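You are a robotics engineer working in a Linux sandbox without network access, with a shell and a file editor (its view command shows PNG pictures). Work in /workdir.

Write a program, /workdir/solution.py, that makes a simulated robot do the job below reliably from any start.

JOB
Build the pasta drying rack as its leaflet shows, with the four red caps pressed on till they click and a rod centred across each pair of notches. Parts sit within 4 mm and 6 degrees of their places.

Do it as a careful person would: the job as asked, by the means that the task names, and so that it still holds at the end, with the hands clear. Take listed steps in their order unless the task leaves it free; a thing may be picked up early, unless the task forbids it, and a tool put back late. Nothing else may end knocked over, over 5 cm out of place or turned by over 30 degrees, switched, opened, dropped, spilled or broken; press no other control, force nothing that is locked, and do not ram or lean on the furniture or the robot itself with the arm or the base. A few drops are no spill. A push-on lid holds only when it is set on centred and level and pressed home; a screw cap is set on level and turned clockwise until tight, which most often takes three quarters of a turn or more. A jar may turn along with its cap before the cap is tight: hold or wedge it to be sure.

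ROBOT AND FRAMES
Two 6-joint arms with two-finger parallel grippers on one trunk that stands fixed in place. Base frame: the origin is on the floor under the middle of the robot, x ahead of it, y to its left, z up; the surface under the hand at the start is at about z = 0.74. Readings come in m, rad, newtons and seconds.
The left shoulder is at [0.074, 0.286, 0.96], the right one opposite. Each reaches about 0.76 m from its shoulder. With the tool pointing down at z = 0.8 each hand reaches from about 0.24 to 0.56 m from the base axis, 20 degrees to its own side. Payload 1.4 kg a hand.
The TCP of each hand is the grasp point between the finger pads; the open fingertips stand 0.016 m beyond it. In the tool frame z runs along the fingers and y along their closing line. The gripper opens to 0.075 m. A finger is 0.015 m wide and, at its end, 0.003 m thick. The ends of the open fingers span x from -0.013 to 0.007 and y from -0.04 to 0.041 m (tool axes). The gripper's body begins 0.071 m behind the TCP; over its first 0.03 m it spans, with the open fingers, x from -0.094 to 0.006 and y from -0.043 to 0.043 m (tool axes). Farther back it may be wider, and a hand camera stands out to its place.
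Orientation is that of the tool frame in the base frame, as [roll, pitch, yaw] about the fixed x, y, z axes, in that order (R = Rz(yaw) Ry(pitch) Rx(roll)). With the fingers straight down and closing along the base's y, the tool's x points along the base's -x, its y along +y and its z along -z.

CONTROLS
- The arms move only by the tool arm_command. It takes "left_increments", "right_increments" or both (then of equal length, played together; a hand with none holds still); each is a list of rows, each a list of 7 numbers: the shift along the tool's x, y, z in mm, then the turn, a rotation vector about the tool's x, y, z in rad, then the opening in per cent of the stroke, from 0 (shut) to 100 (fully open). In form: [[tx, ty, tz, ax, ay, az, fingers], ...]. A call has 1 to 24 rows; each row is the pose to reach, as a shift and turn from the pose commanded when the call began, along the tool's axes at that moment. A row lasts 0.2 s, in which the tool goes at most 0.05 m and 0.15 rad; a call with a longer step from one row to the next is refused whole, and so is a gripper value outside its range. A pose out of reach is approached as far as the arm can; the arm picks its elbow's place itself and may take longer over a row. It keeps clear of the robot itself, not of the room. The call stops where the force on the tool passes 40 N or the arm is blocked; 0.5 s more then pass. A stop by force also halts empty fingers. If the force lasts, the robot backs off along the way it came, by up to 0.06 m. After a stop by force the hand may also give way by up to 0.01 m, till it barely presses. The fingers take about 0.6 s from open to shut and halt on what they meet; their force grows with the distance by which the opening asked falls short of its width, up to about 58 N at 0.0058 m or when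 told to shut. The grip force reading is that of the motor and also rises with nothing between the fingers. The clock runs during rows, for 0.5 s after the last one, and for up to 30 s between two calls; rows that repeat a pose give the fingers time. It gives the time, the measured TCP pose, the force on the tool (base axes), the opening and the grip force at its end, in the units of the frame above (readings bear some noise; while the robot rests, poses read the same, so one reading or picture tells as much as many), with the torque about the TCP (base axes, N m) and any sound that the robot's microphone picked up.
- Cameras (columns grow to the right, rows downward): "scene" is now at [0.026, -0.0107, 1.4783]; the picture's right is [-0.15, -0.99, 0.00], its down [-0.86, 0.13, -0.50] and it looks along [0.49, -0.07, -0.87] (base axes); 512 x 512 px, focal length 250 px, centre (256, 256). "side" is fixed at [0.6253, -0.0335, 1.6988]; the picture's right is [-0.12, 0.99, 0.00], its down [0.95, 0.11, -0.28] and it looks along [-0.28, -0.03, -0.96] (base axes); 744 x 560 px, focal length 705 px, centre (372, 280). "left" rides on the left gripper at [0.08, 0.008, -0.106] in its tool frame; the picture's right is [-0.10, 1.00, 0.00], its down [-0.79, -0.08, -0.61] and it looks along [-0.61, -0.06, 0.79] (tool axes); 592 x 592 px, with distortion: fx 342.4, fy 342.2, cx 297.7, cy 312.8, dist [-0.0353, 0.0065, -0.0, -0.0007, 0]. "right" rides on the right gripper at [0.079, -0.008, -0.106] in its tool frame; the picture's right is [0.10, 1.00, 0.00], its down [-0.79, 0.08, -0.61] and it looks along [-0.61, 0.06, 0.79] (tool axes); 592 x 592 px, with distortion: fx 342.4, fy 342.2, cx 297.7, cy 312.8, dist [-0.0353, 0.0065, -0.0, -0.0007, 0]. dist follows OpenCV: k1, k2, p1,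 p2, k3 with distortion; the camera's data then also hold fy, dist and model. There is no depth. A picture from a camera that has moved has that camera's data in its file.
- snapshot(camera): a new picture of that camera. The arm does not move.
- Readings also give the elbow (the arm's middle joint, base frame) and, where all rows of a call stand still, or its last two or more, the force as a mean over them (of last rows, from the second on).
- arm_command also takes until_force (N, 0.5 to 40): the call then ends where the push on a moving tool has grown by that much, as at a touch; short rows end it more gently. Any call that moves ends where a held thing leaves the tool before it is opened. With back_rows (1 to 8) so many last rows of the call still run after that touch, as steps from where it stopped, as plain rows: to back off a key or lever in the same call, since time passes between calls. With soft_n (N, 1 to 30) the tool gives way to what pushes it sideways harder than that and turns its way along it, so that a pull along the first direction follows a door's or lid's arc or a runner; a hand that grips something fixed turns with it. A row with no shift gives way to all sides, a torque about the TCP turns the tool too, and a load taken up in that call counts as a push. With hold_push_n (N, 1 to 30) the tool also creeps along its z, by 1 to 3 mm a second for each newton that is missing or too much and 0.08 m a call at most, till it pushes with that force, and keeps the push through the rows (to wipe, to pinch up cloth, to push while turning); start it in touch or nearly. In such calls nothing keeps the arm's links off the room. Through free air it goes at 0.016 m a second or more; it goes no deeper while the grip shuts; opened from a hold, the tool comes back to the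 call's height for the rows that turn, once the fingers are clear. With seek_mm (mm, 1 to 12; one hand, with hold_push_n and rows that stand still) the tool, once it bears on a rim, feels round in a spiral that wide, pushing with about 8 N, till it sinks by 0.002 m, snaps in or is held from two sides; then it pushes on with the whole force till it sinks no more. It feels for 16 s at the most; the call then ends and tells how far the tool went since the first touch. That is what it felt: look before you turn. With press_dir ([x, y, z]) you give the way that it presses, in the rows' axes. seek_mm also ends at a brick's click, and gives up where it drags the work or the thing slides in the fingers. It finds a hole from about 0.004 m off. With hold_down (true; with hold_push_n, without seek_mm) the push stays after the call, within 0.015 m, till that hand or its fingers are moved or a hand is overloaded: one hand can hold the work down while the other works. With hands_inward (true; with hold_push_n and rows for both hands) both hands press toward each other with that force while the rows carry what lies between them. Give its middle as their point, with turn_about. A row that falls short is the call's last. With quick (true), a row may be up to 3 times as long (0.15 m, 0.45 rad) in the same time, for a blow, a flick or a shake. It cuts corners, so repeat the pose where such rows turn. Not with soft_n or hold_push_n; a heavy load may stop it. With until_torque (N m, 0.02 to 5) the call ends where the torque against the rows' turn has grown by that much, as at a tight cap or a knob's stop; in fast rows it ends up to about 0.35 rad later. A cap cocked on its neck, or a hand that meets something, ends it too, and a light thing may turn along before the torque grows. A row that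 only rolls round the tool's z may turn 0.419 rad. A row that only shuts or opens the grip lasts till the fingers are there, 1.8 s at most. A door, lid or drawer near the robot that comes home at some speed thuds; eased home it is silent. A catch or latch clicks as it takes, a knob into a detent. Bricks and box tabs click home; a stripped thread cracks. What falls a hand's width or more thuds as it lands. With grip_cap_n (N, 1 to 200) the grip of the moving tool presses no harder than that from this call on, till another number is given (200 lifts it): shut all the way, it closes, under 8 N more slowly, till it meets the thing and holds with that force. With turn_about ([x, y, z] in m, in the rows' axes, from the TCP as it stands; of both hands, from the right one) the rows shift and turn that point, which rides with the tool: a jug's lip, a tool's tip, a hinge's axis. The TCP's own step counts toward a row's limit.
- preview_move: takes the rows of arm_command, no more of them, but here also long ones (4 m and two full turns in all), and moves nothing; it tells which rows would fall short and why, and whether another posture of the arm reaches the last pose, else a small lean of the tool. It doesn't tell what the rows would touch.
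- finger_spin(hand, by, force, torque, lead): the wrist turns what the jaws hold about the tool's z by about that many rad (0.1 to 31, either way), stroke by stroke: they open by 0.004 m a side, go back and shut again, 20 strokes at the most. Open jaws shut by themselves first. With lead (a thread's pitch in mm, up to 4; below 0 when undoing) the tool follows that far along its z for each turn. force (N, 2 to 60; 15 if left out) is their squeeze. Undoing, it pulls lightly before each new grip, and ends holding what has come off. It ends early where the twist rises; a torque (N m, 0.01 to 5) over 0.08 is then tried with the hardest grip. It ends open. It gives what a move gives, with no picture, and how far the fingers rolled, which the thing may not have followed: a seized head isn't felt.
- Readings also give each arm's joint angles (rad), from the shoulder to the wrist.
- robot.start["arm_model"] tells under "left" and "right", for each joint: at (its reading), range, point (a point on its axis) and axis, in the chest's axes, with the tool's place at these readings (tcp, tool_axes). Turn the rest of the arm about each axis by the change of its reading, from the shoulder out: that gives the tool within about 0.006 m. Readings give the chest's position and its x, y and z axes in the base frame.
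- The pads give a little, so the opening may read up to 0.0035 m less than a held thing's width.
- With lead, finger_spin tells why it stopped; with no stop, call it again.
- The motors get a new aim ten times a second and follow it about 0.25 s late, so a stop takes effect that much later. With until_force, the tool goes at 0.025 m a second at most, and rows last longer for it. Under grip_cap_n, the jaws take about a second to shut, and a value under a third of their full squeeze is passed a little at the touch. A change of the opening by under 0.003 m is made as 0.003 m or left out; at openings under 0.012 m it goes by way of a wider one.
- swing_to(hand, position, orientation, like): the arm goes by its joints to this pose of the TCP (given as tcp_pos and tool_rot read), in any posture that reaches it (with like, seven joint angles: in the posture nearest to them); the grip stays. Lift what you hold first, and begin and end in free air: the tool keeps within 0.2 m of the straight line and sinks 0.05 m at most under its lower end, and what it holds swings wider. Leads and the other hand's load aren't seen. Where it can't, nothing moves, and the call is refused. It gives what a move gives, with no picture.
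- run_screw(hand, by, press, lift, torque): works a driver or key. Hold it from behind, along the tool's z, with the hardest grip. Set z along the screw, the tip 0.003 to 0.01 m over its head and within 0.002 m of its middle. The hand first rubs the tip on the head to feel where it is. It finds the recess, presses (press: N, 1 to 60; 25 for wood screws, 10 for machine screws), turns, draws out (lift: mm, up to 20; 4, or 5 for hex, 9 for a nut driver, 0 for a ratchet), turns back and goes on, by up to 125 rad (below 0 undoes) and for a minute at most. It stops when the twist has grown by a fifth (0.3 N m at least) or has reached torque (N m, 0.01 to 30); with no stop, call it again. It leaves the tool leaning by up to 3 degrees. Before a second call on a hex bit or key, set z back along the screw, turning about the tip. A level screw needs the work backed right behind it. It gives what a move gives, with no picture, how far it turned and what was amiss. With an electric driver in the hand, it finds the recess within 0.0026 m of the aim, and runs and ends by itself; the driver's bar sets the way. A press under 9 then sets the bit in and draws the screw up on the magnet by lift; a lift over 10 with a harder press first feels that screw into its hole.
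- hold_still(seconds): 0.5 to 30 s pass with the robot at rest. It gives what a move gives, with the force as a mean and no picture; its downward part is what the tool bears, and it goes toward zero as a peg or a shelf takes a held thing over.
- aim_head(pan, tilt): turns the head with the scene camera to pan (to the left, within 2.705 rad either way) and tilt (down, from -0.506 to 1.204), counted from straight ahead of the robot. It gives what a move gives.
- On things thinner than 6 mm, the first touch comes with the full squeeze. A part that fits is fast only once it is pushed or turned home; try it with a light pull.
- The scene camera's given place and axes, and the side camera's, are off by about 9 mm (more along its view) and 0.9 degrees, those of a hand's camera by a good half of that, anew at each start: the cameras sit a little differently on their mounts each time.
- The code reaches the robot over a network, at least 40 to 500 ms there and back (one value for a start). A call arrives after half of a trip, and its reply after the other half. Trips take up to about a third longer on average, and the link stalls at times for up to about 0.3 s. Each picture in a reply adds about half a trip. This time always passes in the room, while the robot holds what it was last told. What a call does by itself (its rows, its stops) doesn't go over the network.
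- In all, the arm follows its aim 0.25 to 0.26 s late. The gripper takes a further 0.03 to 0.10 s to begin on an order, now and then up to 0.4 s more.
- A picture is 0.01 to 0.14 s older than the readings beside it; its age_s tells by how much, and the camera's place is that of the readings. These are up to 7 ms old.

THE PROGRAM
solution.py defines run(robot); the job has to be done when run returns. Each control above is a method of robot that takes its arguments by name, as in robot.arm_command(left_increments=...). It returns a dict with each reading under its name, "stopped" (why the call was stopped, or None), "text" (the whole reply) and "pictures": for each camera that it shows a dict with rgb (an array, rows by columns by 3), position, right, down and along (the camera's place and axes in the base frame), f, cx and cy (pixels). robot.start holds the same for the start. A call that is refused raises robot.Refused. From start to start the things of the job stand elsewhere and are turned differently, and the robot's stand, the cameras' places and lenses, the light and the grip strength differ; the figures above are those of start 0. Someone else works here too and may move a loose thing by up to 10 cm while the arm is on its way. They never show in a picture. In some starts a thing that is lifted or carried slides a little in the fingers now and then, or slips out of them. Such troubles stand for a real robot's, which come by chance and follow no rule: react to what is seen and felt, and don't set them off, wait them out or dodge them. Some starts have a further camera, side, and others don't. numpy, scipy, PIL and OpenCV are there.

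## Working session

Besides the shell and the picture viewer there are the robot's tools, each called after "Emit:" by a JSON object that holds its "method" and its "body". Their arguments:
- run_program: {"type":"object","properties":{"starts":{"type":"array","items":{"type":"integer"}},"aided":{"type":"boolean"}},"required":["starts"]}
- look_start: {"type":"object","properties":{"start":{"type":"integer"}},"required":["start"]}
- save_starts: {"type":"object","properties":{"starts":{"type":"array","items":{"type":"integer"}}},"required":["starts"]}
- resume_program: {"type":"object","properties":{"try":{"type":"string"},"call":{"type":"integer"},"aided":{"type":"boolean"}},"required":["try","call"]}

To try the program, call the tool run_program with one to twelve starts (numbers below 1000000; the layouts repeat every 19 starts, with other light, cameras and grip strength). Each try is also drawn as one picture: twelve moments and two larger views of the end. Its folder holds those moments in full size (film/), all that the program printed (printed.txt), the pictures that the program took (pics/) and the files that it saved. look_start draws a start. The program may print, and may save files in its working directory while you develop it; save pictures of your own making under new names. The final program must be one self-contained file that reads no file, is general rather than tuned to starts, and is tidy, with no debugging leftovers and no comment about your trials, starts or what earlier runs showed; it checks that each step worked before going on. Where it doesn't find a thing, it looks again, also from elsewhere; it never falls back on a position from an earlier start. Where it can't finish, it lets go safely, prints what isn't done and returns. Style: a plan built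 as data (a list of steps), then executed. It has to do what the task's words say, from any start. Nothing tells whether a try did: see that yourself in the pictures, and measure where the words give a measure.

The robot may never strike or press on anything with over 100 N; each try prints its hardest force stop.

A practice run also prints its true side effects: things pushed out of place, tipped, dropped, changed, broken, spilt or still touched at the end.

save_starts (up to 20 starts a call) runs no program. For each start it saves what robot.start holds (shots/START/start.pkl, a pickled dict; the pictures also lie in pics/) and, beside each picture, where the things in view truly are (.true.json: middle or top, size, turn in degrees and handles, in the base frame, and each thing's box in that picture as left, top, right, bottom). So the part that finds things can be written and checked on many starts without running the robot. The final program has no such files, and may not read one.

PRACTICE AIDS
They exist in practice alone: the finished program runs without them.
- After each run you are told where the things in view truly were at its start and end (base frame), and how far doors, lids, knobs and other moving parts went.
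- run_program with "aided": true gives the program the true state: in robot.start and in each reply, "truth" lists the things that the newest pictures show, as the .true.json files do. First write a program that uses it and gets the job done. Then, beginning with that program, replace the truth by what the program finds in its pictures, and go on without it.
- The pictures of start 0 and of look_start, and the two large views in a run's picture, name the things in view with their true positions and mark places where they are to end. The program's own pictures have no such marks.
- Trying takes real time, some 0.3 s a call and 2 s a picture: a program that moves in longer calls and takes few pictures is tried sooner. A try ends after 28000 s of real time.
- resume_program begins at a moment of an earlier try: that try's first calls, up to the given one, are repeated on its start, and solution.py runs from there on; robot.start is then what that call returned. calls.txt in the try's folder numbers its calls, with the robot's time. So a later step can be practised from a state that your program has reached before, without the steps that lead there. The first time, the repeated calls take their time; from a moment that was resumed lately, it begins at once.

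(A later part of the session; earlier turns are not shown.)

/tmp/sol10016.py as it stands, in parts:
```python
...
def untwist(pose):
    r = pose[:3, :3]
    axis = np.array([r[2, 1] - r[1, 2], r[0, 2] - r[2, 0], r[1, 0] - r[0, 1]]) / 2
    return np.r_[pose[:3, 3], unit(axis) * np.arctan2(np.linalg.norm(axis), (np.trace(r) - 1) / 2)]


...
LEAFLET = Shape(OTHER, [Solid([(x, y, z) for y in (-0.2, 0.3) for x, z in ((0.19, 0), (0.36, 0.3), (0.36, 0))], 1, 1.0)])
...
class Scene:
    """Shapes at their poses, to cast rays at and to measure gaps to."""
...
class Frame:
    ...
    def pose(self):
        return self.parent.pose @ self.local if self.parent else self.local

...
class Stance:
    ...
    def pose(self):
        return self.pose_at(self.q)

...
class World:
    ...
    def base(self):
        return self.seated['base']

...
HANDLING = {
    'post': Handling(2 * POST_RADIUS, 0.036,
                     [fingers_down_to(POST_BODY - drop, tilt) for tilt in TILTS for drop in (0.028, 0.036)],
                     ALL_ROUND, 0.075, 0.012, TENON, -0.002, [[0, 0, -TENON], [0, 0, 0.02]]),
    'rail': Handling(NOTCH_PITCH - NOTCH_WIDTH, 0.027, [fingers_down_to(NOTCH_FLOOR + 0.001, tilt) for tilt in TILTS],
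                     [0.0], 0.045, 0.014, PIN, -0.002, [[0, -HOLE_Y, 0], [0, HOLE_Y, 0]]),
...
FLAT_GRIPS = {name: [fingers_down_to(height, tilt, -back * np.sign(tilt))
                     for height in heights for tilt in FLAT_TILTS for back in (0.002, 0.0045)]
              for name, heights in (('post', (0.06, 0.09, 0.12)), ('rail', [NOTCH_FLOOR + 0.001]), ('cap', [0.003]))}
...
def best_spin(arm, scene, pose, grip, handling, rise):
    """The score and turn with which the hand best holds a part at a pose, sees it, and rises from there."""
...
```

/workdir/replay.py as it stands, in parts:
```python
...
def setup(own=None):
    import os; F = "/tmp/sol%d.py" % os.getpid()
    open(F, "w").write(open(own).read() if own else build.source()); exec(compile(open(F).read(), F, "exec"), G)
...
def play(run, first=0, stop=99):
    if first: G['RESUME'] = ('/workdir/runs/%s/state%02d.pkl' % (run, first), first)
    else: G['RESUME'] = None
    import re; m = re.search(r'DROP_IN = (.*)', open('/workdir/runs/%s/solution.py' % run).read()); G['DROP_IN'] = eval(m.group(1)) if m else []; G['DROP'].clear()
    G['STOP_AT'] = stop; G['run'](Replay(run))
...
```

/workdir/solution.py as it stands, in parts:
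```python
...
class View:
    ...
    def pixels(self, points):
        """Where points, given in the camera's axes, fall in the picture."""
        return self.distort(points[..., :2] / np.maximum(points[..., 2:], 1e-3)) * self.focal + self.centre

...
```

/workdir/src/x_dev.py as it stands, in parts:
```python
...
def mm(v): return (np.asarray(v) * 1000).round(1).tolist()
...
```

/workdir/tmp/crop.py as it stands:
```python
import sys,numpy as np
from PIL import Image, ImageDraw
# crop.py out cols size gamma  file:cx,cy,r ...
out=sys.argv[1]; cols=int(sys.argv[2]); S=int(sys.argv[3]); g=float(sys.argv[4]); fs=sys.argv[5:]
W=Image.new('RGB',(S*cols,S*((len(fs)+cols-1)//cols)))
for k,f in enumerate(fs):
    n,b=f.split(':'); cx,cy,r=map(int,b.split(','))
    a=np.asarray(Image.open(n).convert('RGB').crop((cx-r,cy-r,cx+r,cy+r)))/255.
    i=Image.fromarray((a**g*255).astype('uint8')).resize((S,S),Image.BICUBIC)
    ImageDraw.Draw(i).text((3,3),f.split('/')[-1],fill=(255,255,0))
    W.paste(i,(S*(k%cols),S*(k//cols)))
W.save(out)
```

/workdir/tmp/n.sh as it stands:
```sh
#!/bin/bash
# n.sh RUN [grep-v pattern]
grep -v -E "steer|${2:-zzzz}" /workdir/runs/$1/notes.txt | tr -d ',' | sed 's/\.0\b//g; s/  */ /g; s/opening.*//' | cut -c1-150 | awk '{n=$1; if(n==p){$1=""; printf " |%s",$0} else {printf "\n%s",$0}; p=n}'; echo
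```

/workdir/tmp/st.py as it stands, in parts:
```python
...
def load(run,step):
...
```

View /workdir/runs/031_start62/film.png

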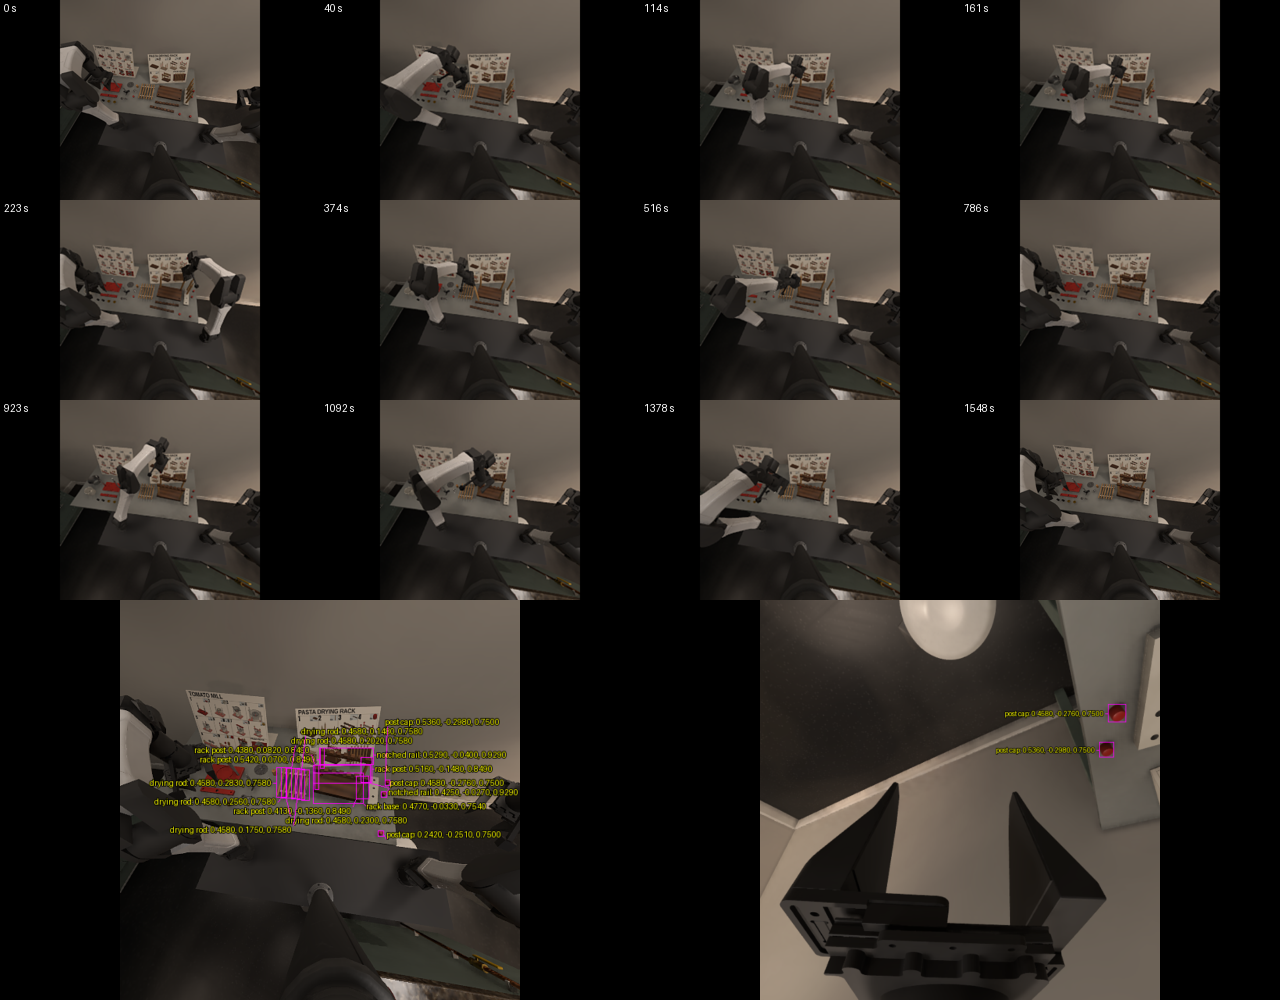

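```bash
cd /workdir && cat > tmp/drops.py <<'E'
import sys,glob,re,pickle,numpy as np
for d in sorted(glob.glob('/workdir/runs/%s*'%sys.argv[1])):
    L=open(d+'/notes.txt').read().splitlines(); log=pickle.load(open(d+'/log.pkl','rb')); print('==',d.split('/')[-1])
    on=False; best=None
    for l in L:
        n=l.split(']')[0][1:]
        if 'DROP' in l or ('left the tool' in l and 'TROUBLE' in l): on=True; print(l[:100])
        if not on: continue
        if ' guess ' in l:
            s=float(l.split()[-1])
            if best is None or best[2]!=n or s>best[0]:
                if best and best[2]!=n: print('   ',best[1])
                best=(s,'[%s] best %s'%(n,'['+l.split('] [')[-1]),n)
            continue
        if best: print('   ',best[1]); best=None
        if '=====' in l: on=False; print('    ->',l[:60]); continue
        if any(k in l for k in ('TROUBLE','choice','gone','layover','entered')) and 'dev drop' not in l and 'left the tool' not in l: print('   ',l[:130])
E
python3 tmp/drops.py 031 | cut -c1-140 | awk '{k=$0; sub(/\[[0-9]+\]/,"",k); if(k!=p) print; p=k}' | head -230
```

```text
== 031_start57
[114] DROP post [507.8, -180.0, 779.6] opening 0.0166
    [125] TROUBLE fit the far right post the post does not sit right
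    [127]  choice right -0.33 [506.1, -179.6, 771.3] tilt 20 spin 0.00
    -> [143] ===== 5 fit the near left post clock 228.8 cpu 71.19
[273] DROP rail [330.3, -84.5, 783.9] opening 0
    [284] best [318.8, -81.8, 739.8, -0.9, -29.5, 32.4] 0.8997
    [284]  choice right -1.13 [318.8, -81.8, 739.8] tilt 12 spin 0.00
    [308]   entered [[0.5, -0.6, 26.7], [0.9, -0.6, 28.3]]
    -> [316] ===== 9 fit the far left cap clock 470.2 cpu 112.4
[372] DROP cap [450.6, -231.3, 988.5] opening 0
    [383] best [436.3, -238.6, 758.7, -29.0, 3115.1, 4.0] 0.9925
    [383]  choice right -0.39 [597.2, -210.4, 740.6] tilt 28 spin 0.70
    [413]   entered [[-0.4, -0.0, 3.3], [-0.4, 0.0, 3.3]]
    -> [420] ===== 11 fit the near left cap clock 643.5 cpu 142.7
== 031_start58
[162] DROP post [438.4, -187.8, 811.5] opening 0.0164
    [193]   entered [[-11.9, -6.8, 24.9], [-9.7, -5.8, 24.9]]
    [201]   entered [[0.2, -0.3, 12.1], [0.1, -0.3, 12.1]]
    -> [207] ===== 7 fit the far rail clock 301.5 cpu 95.01
[281] DROP rail [389.7, -80.8, 915.7] opening 0
    [292] best [388.0, -81.7, 740.2, -0.7, 7.1, -2.2] 0.9269
    [292]  choice right -0.91 [388.0, -81.7, 740.2] tilt 20 spin 0.00
    [319]   entered [[-0.4, -0.1, 23.8], [-0.4, -0.1, 25.8]]
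    -> [328] ===== 9 fit the far left cap clock 466.6 cpu 121.9
[349] DROP cap [400.0, -203.1, 979.3] opening 0
    [362] best [336.0, -240.8, 740.2, -0.4, 0.0, -0.0] 1
    [362]  choice left -0.58 [336.0, -240.8, 740.2] tilt 44 spin 5.59
    [390]   entered [[1.4, -0.7, 2.5], [1.4, -0.7, 2.5]]
    -> [398] ===== 10 fit the far right cap clock 588.2 cpu 144.2
[681] DROP rod [363.2, 129.3, 930.4] opening 0
    [695] best [677.1, -113.1, 789.4, 481.8, 1672.3, -452.7] 0.8
    [695]  choice right -3.07 [677.1, -113.1, 789.4] tilt 12 spin 1.22
    [696] TROUBLE fit the rod 4 the right arm finds no clear way
    [696]  choice right -3.07 [677.1, -113.1, 789.4] tilt 12 spin 1.22
    [696] TROUBLE fit the rod 4 the right arm finds no clear way
    [696]  choice right -3.07 [677.1, -113.1, 789.4] tilt 12 spin 1.22
    [696] TROUBLE fit the rod 4 the right arm finds no clear way
    [696]  choice right -3.07 [677.1, -113.1, 789.4] tilt 12 spin 1.22
    [696] TROUBLE fit the rod 4 the right arm finds no clear way
    -> [696] ===== 21 end clock 1007 cpu 250.8
== 031_start59
[87] DROP post [521.0, 28.0, 817.8] opening 0
    [101] best [471.6, -8.1, 778.4, 550.5, -1508.1, 567.6] 0.8156
    [101]  choice left -1.72 [471.6, -8.1, 778.4] tilt 52 spin 3.32
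    [125]   entered [[10.2, -6.2, 22.2], [8.8, -5.4, 22.2]]
    [131]   entered [[7.4, -3.9, 22.0], [6.3, -3.4, 22.0]]
    [143]   entered [[6.5, -3.9, 22.0], [5.5, -3.3, 22.0]]
    [149]   entered [[11.5, -7.3, 22.1], [10.2, -6.5, 22.0]]
    [163]   entered [[6.3, -1.8, 21.9], [5.3, -1.4, 21.9]]
    [189]   entered [[5.8, -6.1, 22.0], [4.7, -5.7, 22.0]]
    [203]   entered [[2.7, -1.7, 21.9], [1.7, -1.0, 21.9]]
    [213]   entered [[12.8, -7.6, 21.9], [11.7, -7.1, 21.9]]
    [214] TROUBLE fit the far left post the post does not go in
    [228]   entered [[6.7, -3.9, 21.7], [5.9, -3.5, 21.7]]
    [238]   entered [[7.7, -4.3, 21.7], [6.7, -3.8, 21.6]]
    [246]   entered [[5.7, -3.6, 22.0], [4.7, -3.0, 22.0]]
    [252]   entered [[10.9, -6.2, 22.0], [9.7, -5.6, 21.9]]
    [260]   entered [[10.1, -3.5, 21.9], [8.9, -2.9, 21.9]]
    [270]   entered [[4.7, -7.1, 21.9], [3.9, -6.4, 21.9]]
    [280]   entered [[-2.1, 4.5, 10.4], [-2.2, 4.4, 10.4]]
    -> [286] ===== 4 fit the far right post clock 374.9 cpu 119.1
[451] DROP rail [262.0, 8.7, 862.4] opening 0
    [464] best [265.3, 35.1, 740.1, 0.7, 0.9, -334.3] 0.8849
    [464]  layover right -1.08 [265.3, 35.1, 740.1] tilt -4 spin 0.00 [328.3, -96.5, 740.5]
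    [495]  choice right -0.90 [327.0, -96.8, 740.6] tilt 16 spin 0.00
    [520]   entered [[-1.1, -0.7, 21.6], [-0.9, -0.8, 20.4]]
    -> [527] ===== 9 fit the far left cap clock 724 cpu 174.7
[590] DROP cap [493.4, -224.9, 975.8] opening 0
    [602] best [425.9, -235.5, 751.1, -1889.2, 473.0, 1976.4] 0.832
    [611] best [426.4, -235.8, 750.5, -1906.1, 599.1, 1933.2] 0.7714
    [631] best [385.4, 285.5, 752.5, -8.7, 3112.5, 107.8] 0.9535
    [631]  choice right -0.36 [253.4, -291.1, 740.2] tilt 20 spin 1.22
    [681]   entered [[0.7, 0.4, 2.1], [0.7, 0.4, 2.1]]
    -> [688] ===== 11 fit the near left cap clock 1017 cpu 265.7
== 031_start60
[323] DROP rail [459.8, -38.4, 947.1] opening 0
    [334] best [691.2, -151.6, 763.3, -89.0, -11.8, -190.1] 0.4155
    [344] best [679.9, -150.8, 773.4, 73.6, 1526.5, -111.9] 0.4025
    [363] best [690.5, -152.5, 763.0, -27.8, 19.1, -128.5] 0.3869
    [378] best [690.2, -151.9, 764.1, -28.6, -80.5, -121.6] 0.376
    [378] TROUBLE fit the near rail a rail is not found again
    [389] best [677.8, -148.0, 775.6, 84.3, 1578.9, -187.7] 0.4433
    [399] best [688.6, -150.2, 765.7, -84.5, -11.3, -193.3] 0.4262
    [418] best [692.5, -152.8, 760.9, -60.7, -11.2, -168.1] 0.4313
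    [433] best [681.0, -150.1, 772.9, 85.2, 1596.8, -120.5] 0.4184
    [433] TROUBLE fit the near rail a rail is not found again
    [444] best [683.0, -147.8, 774.8, 96.7, 1542.5, -197.0] 0.397
    [454] best [687.5, -150.0, 766.8, -38.6, -4.9, -137.6] 0.4018
    [473] best [677.7, -147.6, 776.4, 74.9, 1606.6, -92.1] 0.3608
    [489] best [691.2, -151.4, 763.7, -39.6, -57.2, -144.5] 0.385
    [489] TROUBLE fit the near rail a rail is not found again
    [500] best [676.9, -148.9, 776.8, 71.9, 1597.3, -159.4] 0.3569
    [510] best [684.6, -148.6, 767.3, -48.3, -33.9, -132.8] 0.3569
    [529] best [689.0, -151.5, 763.8, -88.9, 27.5, -201.2] 0.3972
    [544] best [689.7, -151.3, 765.2, -20.9, -40.2, -140.8] 0.3753
    [544] TROUBLE fit the near rail a rail is not found again
    -> [545] ===== 21 end clock 1133 cpu 504.5
== 031_start61
[196] DROP post [542.8, -285.6, 816.3] opening 0
    [208] best [568.9, -284.6, 771.1, 3.7, 1719.6, 75.6] 0.7973
    [208] TROUBLE fit the near right post no arm can bring a post there
    -> [215] ===== 21 end clock 397.2 cpu 90.87
== 031_start62
[211] DROP post [436.1, 93.1, 812.5] opening 0
    [224] best [439.1, 231.9, 777.2, 1292.4, -1211.1, 1195.5] 0.4944
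    [234] best [439.2, 90.9, 777.8, -1222.4, 1223.0, 1185.8] 0.738
    [234]  choice left -1.47 [439.2, 90.9, 777.8] tilt 52 spin 0.00
    [260]   entered [[-2.5, 1.6, 19.2], [-1.6, 1.2, 19.2]]
    [272]   entered [[8.1, -5.5, 21.2], [7.0, -4.9, 21.2]]
    [296]   entered [[9.4, -4.7, 21.2], [8.1, -4.1, 21.2]]
    [318]   entered [[10.5, -5.6, 21.1], [9.1, -5.0, 21.0]]
    [336]   entered [[10.7, -3.3, 21.2], [9.6, -2.5, 21.2]]
    [344]   entered [[8.0, -6.3, 21.1], [6.8, -5.6, 21.1]]
    [358]   entered [[7.1, -3.0, 21.0], [5.8, -2.4, 21.0]]
    [368]   entered [[13.5, -7.9, 21.2], [12.3, -7.3, 21.2]]
    [369] TROUBLE fit the near left post the post does not go in
    [388]   entered [[8.9, -5.1, 21.1], [7.8, -4.3, 21.1]]
    [406]   entered [[7.8, -4.0, 21.2], [6.8, -3.7, 21.1]]
    [414]   entered [[-2.2, 2.0, 11.1], [-2.0, 1.9, 11.1]]
    -> [420] ===== 6 fit the near right post clock 541.7 cpu 150.4
[538] DROP rail [370.3, -17.3, 856.2] opening 0
    [549] best [350.5, -32.4, 740.1, -0.3, -0.9, -57.8] 0.9015
    [549]  choice right -0.99 [350.5, -32.4, 740.1] tilt 28 spin 0.00
    [579]   entered [[-1.0, -1.8, 22.6], [-0.5, -1.8, 21.5]]
    -> [586] ===== 9 fit the far left cap clock 776.4 cpu 193.7
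[619] DROP cap [471.3, -18.3, 972.8] opening 0
    [633] best [376.3, 352.1, 735.3, 1.1, -35.2, 56.1] 0.9067
    [633]  choice left -0.58 [376.3, 352.1, 735.3] tilt 32 spin 0.00
    [660]   entered [[4.1, -1.6, 10.3], [3.8, -1.5, 10.3]]
    [670]   entered [[2.3, -1.7, 10.6], [2.1, -1.7, 10.6]]
    [678]   entered [[0.5, -0.8, 10.5], [0.2, -0.7, 10.5]]
    [688]   entered [[2.3, -1.4, 10.6], [1.8, -1.1, 10.6]]
    [700]   entered [[2.3, 1.6, 10.4], [1.9, 1.8, 10.4]]
    [708]   entered [[3.2, -4.0, 10.2], [2.9, -3.9, 10.2]]
    [718]   entered [[0.2, -0.1, 6.9], [-0.0, 0.1, 6.9]]
    [727] TROUBLE fit the far left cap the cap is not seen in its seat
    [738] best [532.8, 76.7, 777.1, -1695.3, 811.0, 1691.1] 0.8152
    [748] best [532.9, 76.1, 777.5, -1667.8, 808.0, 1675.3] 0.6498
    [763] best [533.8, 76.2, 778.3, -1736.3, 807.6, 1702.6] 0.6314
    [782] best [654.4, 439.9, 766.6, -1434.4, 645.9, 1915.9] 0.6398
    [782] TROUBLE fit the far left cap a cap is not found again
    [793] best [532.9, 90.7, 781.2, 1879.0, 682.0, -1683.5] 0.6023
    [802] best [647.4, 446.4, 760.3, 108.0, 167.6, -52.1] 0.6408
    [817] best [629.2, 558.5, 770.1, -32.9, 1627.1, -19.1] 0.675
    [836] best [648.9, 443.7, 778.9, -59.1, -3009.5, -190.3] 0.6605
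    [836] TROUBLE fit the far left cap a cap is not found again
    [847] best [536.0, 75.3, 775.2, -1696.8, 715.8, 1789.2] 0.6569
    [857] best [650.1, 444.7, 778.7, -22.6, -2984.5, -95.3] 0.6442
    [872] best [646.5, 443.0, 780.8, 52.5, -2947.9, -79.9] 0.6385
    [891] best [642.4, 440.3, 771.1, -728.0, 1570.3, 593.9] 0.6031
    [891] TROUBLE fit the far left cap a cap is not found again
    -> [892] ===== 21 end clock 1548 cpu 578
== 031_start63
[230] DROP post [426.1, -128.7, 885.5] opening 0
    [242] best [437.9, -174.9, 782.4, -128.8, -1654.5, -113.4] 0.8548
    [242]  choice left -1.95 [437.9, -174.9, 782.4] tilt -46 spin 0.00
    [279]   entered [[2.9, -1.9, 21.3], [2.5, -1.1, 21.3]]
    [295]   entered [[2.0, -2.3, 21.3], [1.8, -1.6, 21.3]]
    [309]   entered [[2.1, 0.7, 21.2], [2.0, 1.1, 21.2]]
    [317]   entered [[-1.6, -2.0, 20.0], [-1.7, -2.1, 20.0]]
    [331]   entered [[3.4, -2.8, 21.5], [3.2, -2.3, 21.5]]
    [341]   entered [[-0.6, -0.5, 13.5], [-0.7, -0.3, 13.5]]
    -> [347] ===== 6 fit the near right post clock 577 cpu 126.7
[441] DROP rail [340.4, -111.3, 867.3] opening 0
    [452] best [338.9, -109.0, 739.7, 0.7, -40.4, 74.3] 0.9075
    [452]  choice right -1.15 [338.9, -109.0, 739.7] tilt 28 spin 0.00
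    [481]   entered [[0.0, 1.4, 23.0], [0.1, 1.4, 22.3]]
    -> [488] ===== 8 fit the near rail clock 846.4 cpu 173.1
[622] DROP cap [586.3, -353.9, 783.3] opening 0
    [633] best [584.9, -379.1, 740.3, 2.0, -0.5, 0.0] 1
    [633]  choice right -0.35 [584.9, -379.1, 740.3] tilt 24 spin 6.11
    [658]   entered [[-0.2, -0.1, 1.7], [-0.3, -0.0, 1.7]]
    -> [665] ===== 12 fit the near right cap clock 1166 cpu 220.2
[872] DROP rod [451.4, 143.0, 945.6] opening 0
    [883] best [435.1, 111.4, 757.8, 245.6, 1491.8, -197.4] 0.7829
    [883]  choice left -0.69 [435.1, 111.4, 757.8] tilt 16 spin 0.00
    [915]   entered [[-0.1, -0.5, -1.1], [-0.1, -0.6, -0.7]]
    -> [918] ===== 18 fit the rod 6 clock 1625 cpu 315.6
== 031_start64
[78] TROUBLE bring the rails within reach the right arm was stopped: stopped in row 15 (right hand):
    [88] best [323.0, -52.8, 740.0, 0.5, 0.5, -23.8] 0.8793
    [88]  layover right -0.89 [323.0, -52.8, 740.0] tilt 4 spin 0.00 [396.6, -83.9, 767.9]
    [112]  layover right -1.23 [234.5, 7.3, 740.1] tilt -12 spin 0.00 [252.8, -77.5, 739.9]
[128] TROUBLE bring the rails within reach the right arm was stopped: stopped in row 1 (right hand):
    [138] best [320.3, -74.3, 752.4, -4.1, -1664.3, 2.4] 0.7945
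    [149] best [320.1, -74.5, 752.5, -3.6, -1675.7, 3.4] 0.8103
    -> [149] ===== 3 fit the far left post clock 281.5 cpu 142.3
[268] DROP post [461.1, -191.3, 820.7] opening 0
    [279] best [247.7, 519.8, 751.3, 1037.0, -1033.7, 1199.9] 0.45
    [288] best [246.7, 514.5, 754.1, 1025.7, -1061.6, 1235.4] 0.45
    [307] best [242.5, 394.0, 779.2, -1409.7, 1329.6, 1039.1] 0.4149
    [322] best [243.4, 412.3, 771.0, -1382.9, 1348.6, 1088.0] 0.3558
    [322] TROUBLE fit the far right post a post is not found again
    [333] best [484.8, 334.4, 747.3, 833.9, -1249.0, 942.7] 0.4388
    [342] best [427.9, 199.9, 765.5, -988.3, 1477.0, 871.0] 0.4592
    [361] best [242.7, 395.1, 779.5, -1365.3, 1387.2, 1096.7] 0.629
    [361]  choice left -1.73 [242.7, 395.1, 779.5] tilt 78 spin 0.00
    [364] TROUBLE fit the far right post the post is not where it was
    [374] best [474.2, 41.5, 944.9, -504.9, -1367.5, -545.0] 0.4219
    [384] best [481.5, 35.0, 947.1, -543.3, -1563.1, -540.9] 0.298
    [400] best [241.9, 404.3, 780.1, -1374.7, 1386.7, 1091.1] 0.1748
    [419] best [245.7, 395.1, 780.9, -1395.5, 1379.2, 1133.3] 0.1546
    [419] TROUBLE fit the far right post a post is not found again
    [430] best [480.0, 36.3, 935.9, -415.6, -1366.2, -622.1] 0.4561
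    [440] best [484.9, 39.3, 945.3, -545.7, -1579.3, -518.8] 0.3131
    [457] best [238.5, 398.0, 780.9, -1340.9, 1393.3, 1115.3] 0.137
    [476] best [248.2, 398.7, 783.7, -1373.5, 1449.2, 1142.7] 0.1531
    [476] TROUBLE fit the far right post a post is not found again
    -> [477] ===== 21 end clock 1060 cpu 428.1
== 031_start65
[121] DROP post [484.4, -91.6, 811.6] opening 0
    [133] best [631.9, -226.4, 750.8, -1147.3, 1241.7, 1124.7] 0.654
    [143] best [632.9, -226.1, 749.8, -1144.6, 1243.9, 1135.0] 0.6031
    [162] best [632.7, -225.9, 750.0, -1141.2, 1255.1, 1133.8] 0.6168
    [162]  choice right -0.58 [595.5, -310.8, 767.3] tilt 32 spin 0.00
    [189]   entered [[-0.2, -0.1, 11.0], [-0.2, 0.1, 11.0]]
    -> [195] ===== 6 fit the near right post clock 366.4 cpu 126.1
== 031_start66
[112] DROP post [464.7, -127.7, 822.2] opening 0
    [123] best [541.7, -171.2, 771.0, -960.2, 1502.9, 812.5] 0.834
    [123]  choice left -4.24 [541.7, -171.2, 771.0] tilt 78 spin 5.59
    [142] TROUBLE fit the far right post something is in the way of the left hand
    [144]  choice left -4.38 [541.7, -171.2, 770.9] tilt 78 spin 5.76
    [188]   entered [[2.4, -1.3, 18.8], [2.2, -0.8, 18.8]]
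    [196]   entered [[1.8, -2.9, 20.4], [1.4, -2.6, 20.4]]
    [222]   entered [[2.0, -3.4, 20.3], [1.3, -2.4, 20.3]]
    [238]   entered [[3.5, -0.6, 14.4], [3.4, -0.6, 14.4]]
    -> [246] ===== 5 fit the near left post clock 366 cpu 93.31
[350] DROP rail [355.2, -27.8, 859.9] opening 0
```

```bash
cd /workdir && bash tmp/n.sh 031_start64 | awk -F'[][]' '$2>60 && $2<150' | grep -v guess | cut -c1-220; sed -n 76,80p runs/031_start64/calls.txt | cut -c1-200;  sed -n 120,130p runs/031_start64/calls.txt | cut -c1-200
```

```text
[61] rack o | load True [-0 0 0.1 2.7 -4.2 0.6] | miss [[-1.9 -0.1 3.4] [-1.9 0 3.4]]
[65] truth cap[-2.3 -1.4 0.6] | ===== 2 bring the rails within reach clock 132.1 cpu 77.69 | layover right -0.89 [297.7 -50.7 740.2] tilt 0 spin 0.00 [396.4 -83.8 768]
[70] miss [[-0.4 -0 6.6]]
[72] miss [[-1.2 -0 1.7]]
[75] at grasp [-1 -0.4 0.3]
[76] shut 19 [-0.9 -0.7 0.2]
[77] ['head pan tilt: [-0.251 1.114]' 'stopped in row 15 (right hand): the held thing left the tool; the commanded pose is now the measured one'] cloc
[78] TROUBLE bring the rails within reach the right arm was stopped: stopped in row 15 (right hand): the held thing left the tool; the commanded pose 
[92] miss [[0.8 1.4 8.1]]
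[94] miss [[-0.6 -0.7 1.9]]
[97] at grasp [0.6 0.9 0.5]
[98] shut 19 [-0.4 0.7 0.3]
[100] load True [1.1 -0.2 -0.2 -0.4 -26.6 -0.8] 
[102] rack o | load True [0.1 0 -0 0.5 -0.6 0.4]
[104] rack o | load True [0 0 -0 0.4 0.5 0.3] | miss [[0.4 -2.3 10.4] [0.7 -2.3 8.9]]
[106] rack o | load True [-0 -0 0 -0.1 -0.2 -0.1] | miss [[-0.6 -1.3 4.4] [-0.6 -1.3 4.4]]
[108] rack o | load True [0 -0 0 -0.4 -0.7 -0.2] | miss [[-0.6 0.3 -0.7] [-0.7 0.3 0.7]]
[112] truth rail[-1.6 -1.1 0] | layover right -1.23 [234.5 7.3 740.1] tilt -12 spin 0.00 [252.8 -77.5 739.9]
[116] miss [[-1.1 -0 7.3]]
[118] miss [[-1 0.1 0.5]]
[121] at grasp [0.6 1.3 0.9]
[122] shut 19 [-0.1 0.9 1]
[124] load True [0.6 -0.1 0 1.1 -4.3 -1.1] 
[126] rack o | load False [0 0 -0 0 0 0]
[127] ['head pan tilt: [-0.251 1.114]' 'stopped in row 1 (right hand): the held thing left the tool; the commanded pose is now the measured one'] cloc
[128] TROUBLE bring the rails within reach the right arm was stopped: stopped in row 1 (right hand): the held thing left the tool; the commanded pose 
76 146.4 s arm_command
77 150.3 s arm_command
78 151.2 s swing_to
79 152.7 s arm_command
80 156.3 s arm_command
120 219.2 s arm_command
121 219.3 s snapshot
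122 221.0 s arm_command
123 224.7 s arm_command
124 224.9 s snapshot
125 227.2 s arm_command
126 227.3 s snapshot
127 228.2 s arm_command
128 229.1 s swing_to
129 230.6 s arm_command
130 234.3 s arm_command
```

```bash
cd /workdir && python3 - <<'E'
import pickle,numpy as np
L=pickle.load(open('/workdir/runs/031_start64/log.pkl','rb'))
for k in list(range(74,79))+list(range(121,129)):
    n,a,r=L[k]
    rows=np.array(a.get('right_increments',[[0]*7]))
    print(k,n,len(rows),rows[-1].round(2),r.get('clock'),r.get('right_tcp_pos'),r.get('right_opening'),r.get('right_gripper_force'),r.get('right_force'),[l for l in r['text'].splitlines() if 'heard' in l or 'stopped' in l])
E
cat tmp/pic.py | head -20
```

```text
74 arm_command 2 [ 2.90e-01 -1.44e+00  3.72e+00  1.00e-02 -0.00e+00  0.00e+00  3.60e+01] 144.6 [0.2908, -0.0541, 0.769] 0.0274 0.1 [1.3, 0.8, 1.8] []
75 snapshot 1 [0 0 0 0 0 0 0] None None None None None []
76 arm_command 3 [0. 0. 0. 0. 0. 0. 0.] 146.4 [0.2909, -0.0544, 0.7688] 0.019 50.0 [-0.3, -0.3, 2.7] []
77 arm_command 15 [-3.820e+00  6.900e-01 -5.604e+01 -1.000e-02 -1.000e-02  0.000e+00
  0.000e+00] 150.3 [0.2908, -0.0556, 0.811] 0.0 35.2 [0.1, -0.2, -1.9] ['stopped in row 15 (right hand): the held thing left the tool; the commanded pose is now the measured one']
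78 swing_to 1 [0 0 0 0 0 0 0] 151.2 [0.2911, -0.0554, 0.8107] 0.0 35.6 [-0.3, -0.4, -0.1] []
121 snapshot 1 [0 0 0 0 0 0 0] None None None None None []
122 arm_command 3 [0. 0. 0. 0. 0. 0. 0.] 221.0 [0.2296, 0.0051, 0.7714] 0.019 49.8 [-0.2, -1.3, 3.2] []
123 arm_command 15 [ 7.990e+00  2.920e+00 -5.663e+01 -1.000e-02 -1.000e-02 -0.000e+00
  0.000e+00] 224.7 [0.2305, 0.0041, 0.8136] 0.019 49.9 [0.6, -0.1, -1.2] []
124 snapshot 1 [0 0 0 0 0 0 0] None None None None None []
125 arm_command 7 [-1.868e+01 -8.953e+01  2.280e+00  1.000e-02  0.000e+00 -6.000e-02
  0.000e+00] 227.2 [0.2489, -0.082, 0.8122] 0.0202 0.0 [0.1, -0.3, -0.1] []
126 snapshot 1 [0 0 0 0 0 0 0] None None None None None []
127 arm_command 6 [-1.740e+00 -2.430e+00  3.266e+01  1.000e-02  2.000e-02 -0.000e+00
  0.000e+00] 228.2 [0.2493, -0.0829, 0.8119] 0.0 38.7 [-2.0, 0.1, -0.7] ['stopped in row 1 (right hand): the held thing left the tool; the commanded pose is now the measured one']
128 swing_to 1 [0 0 0 0 0 0 0] 229.1 [0.249, -0.0826, 0.812] 0.0 38.7 [-0.2, 0.0, 1.1] []
"""pic.py RUN cols size gamma  n:cx,cy,r ...  (n = my call count)"""
import sys,subprocess; sys.path.insert(0,'/workdir'); import replay
r=replay.Replay(sys.argv[1]); a=[]
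for x in sys.argv[5:]:
    n,b=(x.split(':')+['296,296,296'])[:2]; k=int(n)-r.first; k=max(j for j in r.file if j<=k); a.append(r.file[k]+':'+b)
subprocess.run(['python3','/workdir/tmp/crop.py','/workdir/tmp/m.png',*sys.argv[2:5],*a])
```

```bash
cd /workdir && cat > tmp/fa.py <<'E'
"""at(run, step, n) stops at the find_again/take_stock with call count n"""
import sys,os; sys.path.insert(0,'/workdir'); import replay,cv2,numpy as np
def at(run,step,n,own=True,which=0):
    replay.setup('/workdir/runs/%s/solution.py'%run if own else None); G=replay.G; n0=G['note']; G['note']=lambda *a:None
    tr=G['World'].find_again; got=[]
    def f(self,views,part,*a):
        if G['Recorder'].current.count==n:
            got.append((self,views,part))
            if len(got)>which: raise G['Halt']()
        return tr(self,views,part,*a)
    G['World'].find_again=f; replay.play(run,step,step+1); G['World'].find_again=tr; G['note']=n0
    return (G,)+got[-1]
def things(G):
    T=G['Recorder'].current.truth; return T['things'] if isinstance(T,dict) else T
def crops(G,views,point,r=30,size=240):
    out=[]
    for v in views:
        c=v.pixels(G['carry'](G['inverse'](v.pose),point))
        M=np.array([[size/(2*r),0,size/2-c[0]*size/(2*r)],[0,size/(2*r),size/2-c[1]*size/(2*r)]])
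        out.append(cv2.warpAffine((255*(v.rgb[...,::-1]/255.)**0.6).astype('uint8'),M,(size,size),flags=cv2.INTER_CUBIC))
    return np.hstack(out)
E
cat > tmp/t1.py <<'E'
import sys; sys.path.insert(0,'/workdir/tmp'); from fa import *
rows=[]
for RUN,step,n,pt,r in (('031_start57',10,383,[.4363,-.2386,.75],25),('031_start59',10,602,[.416,-.23,.75],25),('031_start66',9,491,[.586,-.152,.75],25),('031_start60',8,334,[.449,-.027,.78],150)):
    G,W,views,part=at(RUN,step,n)
    print(RUN,[(t['name'],t['centre'],t['yaw'],t.get('tilt')) for t in things(G) if np.linalg.norm(np.subtract(t['centre'],pt))<0.03])
    rows.append(crops(G,views[:4],pt,r,300))
cv2.imwrite('/workdir/tmp/m.png',np.vstack(rows))
E
OMP_NUM_THREADS=1 python3 tmp/t1.py 2>&1 | grep -v "^fit"
```

```text
031_start57 [('post cap', [0.438, -0.234, 0.75], 42.0, 0)]
031_start59 [('post cap', [0.428, -0.219, 0.751], 65.0, 90)]
031_start66 [('post cap', [0.584, -0.15, 0.752], 40.0, 134)]
031_start60 [('notched rail', [0.449, -0.027, 0.779], -102.0, 0)]
```

View /workdir/tmp/m.png

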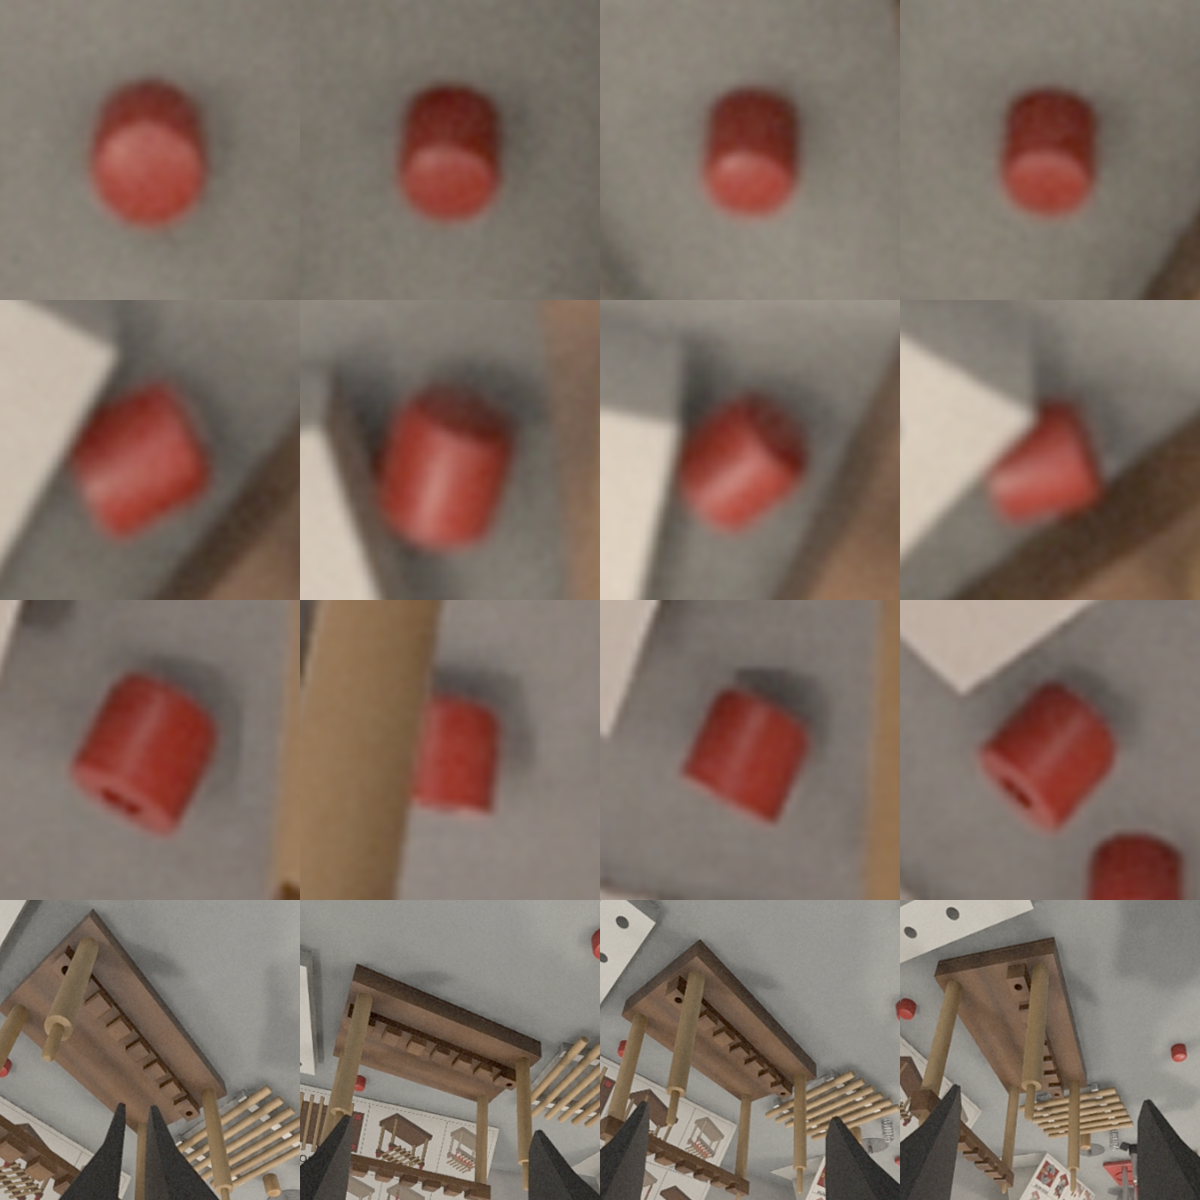

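```bash
cd /workdir && awk -F'[][]' '$2>=660 && $2<=696' runs/031_start58/notes.txt | cut -c1-200 | head -30; awk -F'[][]' '$2>=108 && $2<=160' runs/031_start59/notes.txt | cut -c1-200 | head -90
```

```text
[661]   rack oo.oooooo.ooo
[661]   load True [-0.0, 0.0, 0.1, -0.1, -0.2, -0.5] opening 10.5
[661]   entered [[0.2, 0.1, 3.7], [0.2, 0.3, 4.8]]
[661] truth rod[0.1, 0.5, 0.2]
[664]   rack oooooooooooooo
[664]   left [[0.0, 0.1, 0.2], [0.0, 0.2, -0.3]]
[664] truth rod[-0.1, -0.6, -0.1]
[664] ===== 16 fit the rod 4 clock 942.2 cpu 220.1
[664]  choice right -0.78 [340.4, 170.8, 758.1] tilt 12 spin 0.35
[670]   miss [[-1.5, 2.3, 6.6]]
[672]   miss [[-0.6, 0.0, 0.9]]
[675]   at grasp [0.8, -2.3, -1.4]
[676]   shut 10.9 [1.8, -1.8, -1.3]
[678]   load True [-1.1, -0.0, -1.1, -0.6, 8.1, 1.1] opening 10.9
[681] DROP rod [363.2, 129.3, 930.4] opening 0
[682] TROUBLE fit the rod 4 dev drop
[695]   guess [362.6, 129.8, 929.9, -32.7, 1595.5, 94.5] [357.9, 132.4, 932.0, -80.7, 1573.6, 77.8] 0.133
[695]   guess [352.0, 172.0, 758.0, -54.8, 1570.1, 54.8] [350.1, 171.1, 757.8, -67.6, 1569.6, 67.8] 0.7642
[695]   guess [350.0, 172.0, 760.0, -54.8, 1570.1, 54.8] [350.2, 171.0, 757.5, -61.0, 1572.0, 74.4] 0.7851
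[695]   guess [662.0, -108.0, 774.0, 410.4, 1531.6, -410.4] [677.1, -113.1, 789.4, 481.8, 1672.3, -452.7] 0.8
[695]   guess [428.0, -116.0, 746.0, -1157.6, 1241.4, 1157.6] [437.5, -113.2, 748.1, -1132.0, 1270.9, 1099.1] 0
[695] truth rod[136.5, 81.5, -59.6]
[695]  choice right -3.07 [677.1, -113.1, 789.4] tilt 12 spin 1.22
[696] TROUBLE fit the rod 4 the right arm finds no clear way
[696]  choice right -3.07 [677.1, -113.1, 789.4] tilt 12 spin 1.22
[696] TROUBLE fit the rod 4 the right arm finds no clear way
[696]  choice right -3.07 [677.1, -113.1, 789.4] tilt 12 spin 1.22
[696] TROUBLE fit the rod 4 the right arm finds no clear way
[696]  choice right -3.07 [677.1, -113.1, 789.4] tilt 12 spin 1.22
[696] TROUBLE fit the rod 4 the right arm finds no clear way
[110]   at grasp [-0.9, 0.1, -2.6]
[111]   shut 16.7 [-0.2, -0.8, -1.9]
[113]   load True [1.0, -0.0, -0.2, -2.1, 23.7, -8.2] opening 16.7
[117]   rack o
[117]   load True [-0.1, -0.0, 0.0, -0.4, -4.5, 0.1] opening 16.7
[119]   rack o
[119]   load True [-0.0, 0.0, 0.0, -1.7, -1.9, -1.1] opening 16.7
[119]   miss [[-2.2, 0.5, 11.2], [-2.0, 0.6, 11.2]]
[121]   rack o
[121]   load True [-0.0, -0.0, 0.0, -1.5, -1.4, -1.0] opening 16.7
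[121]   miss [[-0.5, 0.0, 5.4], [-0.4, 0.0, 5.4]]
[123]   rack o
[123]   load True [-0.0, 0.0, 0.0, -2.3, -0.9, -1.7] opening 16.7
[123]   miss [[-0.0, -0.2, 2.0], [-0.0, -0.1, 2.0]]
[125]   rack o
[125]   load True [-0.0, 0.0, 0.0, -2.2, -0.4, -1.5] opening 16.7
[125]   entered [[10.2, -6.2, 22.2], [8.8, -5.4, 22.2]]
[125] truth post[-1.4, 3.1, 0.1]
[127]   rack o
[127]   load True [-0.0, 0.0, 0.0, -2.5, -0.5, -1.8] opening 16.7
[127]   miss [[-2.0, 1.4, 5.7], [-1.7, 1.2, 5.6]]
[129]   rack o
[129]   load True [-0.0, 0.0, 0.0, -2.0, -0.3, -1.5] opening 16.7
[129]   miss [[0.3, 0.4, 2.9], [0.2, 0.4, 2.9]]
[131]   rack o
[131]   load True [-0.0, 0.0, 0.0, -2.6, -0.2, -2.0] opening 16.7
[131]   entered [[7.4, -3.9, 22.0], [6.3, -3.4, 22.0]]
[131] truth post[-1.3, 3.5, -0.0]
[133]   rack o
[133]   load True [-0.0, 0.0, 0.0, -2.2, -0.2, -1.7] opening 16.7
[133]   miss [[-2.8, 1.6, 5.6], [-2.5, 1.4, 5.6]]
[135]   rack o
[135]   load True [-0.0, 0.0, 0.0, -1.8, -0.1, -1.3] opening 16.7
[135]   miss [[4.8, -3.1, 7.6], [4.4, -2.8, 7.6]]
[137]   rack o
[137]   load True [-0.0, -0.0, 0.0, -0.3, -0.2, -0.2] opening 16.7
[137]   miss [[-2.0, 0.9, -1.3], [-1.9, 0.8, -1.3]]
[139]   rack o
[139]   load True [-0.0, -0.0, 0.0, -1.1, -0.3, -0.8] opening 16.7
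[139]   miss [[-1.0, -0.1, -0.5], [-0.9, 0.0, -0.5]]
[141]   rack o
[141]   load True [-0.0, -0.0, 0.0, -0.4, -0.2, -0.2] opening 16.7
[141]   miss [[0.3, -0.0, -0.3], [0.2, -0.0, -0.3]]
[143]   rack o
[143]   load True [-0.0, -0.0, 0.0, -0.1, -0.0, -0.0] opening 16.7
[143]   entered [[6.5, -3.9, 22.0], [5.5, -3.3, 22.0]]
[143] truth post[-1.2, 3.7, -0.0]
[145]   rack o
[145]   load True [-0.0, -0.0, 0.0, 0.2, -0.1, 0.2] opening 16.7
[145]   miss [[-3.3, 1.5, 5.1], [-2.8, 1.2, 5.1]]
[147]   rack o
[147]   load True [-0.0, -0.0, 0.0, 0.2, -0.0, 0.2] opening 16.7
[147]   miss [[0.3, -0.8, 3.8], [0.3, -0.8, 3.8]]
[149]   rack o
[149]   load True [-0.0, -0.0, 0.0, -0.1, -0.0, 0.0] opening 16.7
[149]   entered [[11.5, -7.3, 22.1], [10.2, -6.5, 22.0]]
[149] truth post[-1.7, 2.0, -0.0]
[151]   rack o
[151]   load True [0.0, -0.0, 0.0, 0.7, 0.0, 0.6] opening 16.7
[151]   miss [[-3.7, -0.4, 5.4], [-3.4, -0.6, 5.4]]
[153]   rack o
[153]   load True [-0.0, 0.0, 0.0, -0.7, -0.1, -0.5] opening 16.7
[153]   miss [[3.8, -1.2, 4.6], [3.7, -1.2, 4.6]]
[155]   rack o
[155]   load True [0.0, 0.0, 0.0, 0.1, 0.3, 0.9] opening 16.7
[155]   miss [[-0.1, 1.4, -3.5], [0.0, 1.5, -3.5]]
[157]   rack o
[157]   load True [0.0, -0.0, -0.0, 0.0, -0.6, 0.1] opening 16.7
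[157]   miss [[-1.9, 2.5, 1.8], [-1.4, 2.4, 1.8]]
[159]   rack o
[159]   load True [0.0, 0.0, -0.0, -1.2, 0.8, -0.7] opening 16.7
[159]   miss [[4.8, -0.4, 2.7], [4.6, -0.4, 2.7]]
```

```bash
cd /workdir && cat > tmp/t2.py <<'E'
import sys; sys.path.insert(0,'/workdir/tmp'); from st import *
for RUN,kn in (('031_start61','post'),('031_start65','post'),('031_start59','cap'),('031_start66','cap')):
    G,W=load(RUN,21); globals().update({k:v for k,v in G.items() if not k.startswith('__')})
    part=[p for p in W.parts if p.kind.name==kn and not p.seat][0]; H=HANDLING[kn]
    print(RUN,mm(untwist(part.pose)),'base',mm(W.base.pose[:3,3]),[mm(p[:3,3]) for s,p in W.furniture])
    for label,pieces in (('all',W.pieces()),('no leaflet',[p for p in W.pieces() if p[0] is not LEAFLET]),('table',W.fixtures)):
        sc=Scene(pieces)
        r=np.array([[best_spin(a,sc,part.pose,g,H,H.wait)[0] for g in FLAT_GRIPS[kn]] for a in W.arms.values()])
        print(' ',label,r.max(1).round(2),np.isfinite(r).sum(1))
E
OMP_NUM_THREADS=1 python3 tmp/t2.py; python3 tmp/pic.py 031_start65 3 420 0.7 127 130 133 140 143 155
```

```text
031_start61 [568.9, -284.6, 771.1, 3.7, 1719.6, 75.6] base [460.6, -76.3, 768.0] [[467.2, -288.1, 767.7], [491.3, 156.6, 740.0], [460.5, -76.2, 740.0]]
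  all [-inf -inf] [0 0]
  no leaflet [-inf -inf] [0 0]
  table [-inf -inf] [0 0]
031_start65 [632.6, -225.9, 750.0, -1141.2, 1255.1, 1133.7] base [512.1, -136.5, 768.2] [[517.1, -311.7, 767.7], [504.8, 114.2, 740.0], [511.6, -136.7, 740.0]]
  all [-inf -inf] [0 0]
  no leaflet [-inf -inf] [0 0]
  table [-inf -inf] [0 0]
031_start59 [385.5, 285.4, 752.5, -8.9, 3108.0, 125.5] base [458.6, -82.9, 768.6] [[503.1, -265.2, 767.6], [463.9, 147.8, 740.0], [459.8, -84.0, 740.0]]
  all [-inf -inf] [0 0]
  no leaflet [-inf -inf] [0 0]
  table [-inf -inf] [0 0]
031_start66 [578.5, -159.4, 755.0, -725.6, 1632.9, 789.8] base [456.4, -29.5, 768.3] [[478.2, -202.8, 767.7], [515.3, 209.7, 740.0], [456.2, -29.2, 740.0]]
  all [-inf -inf] [0 0]
  no leaflet [-inf -inf] [0 0]
  table [-inf -inf] [0 0]
```

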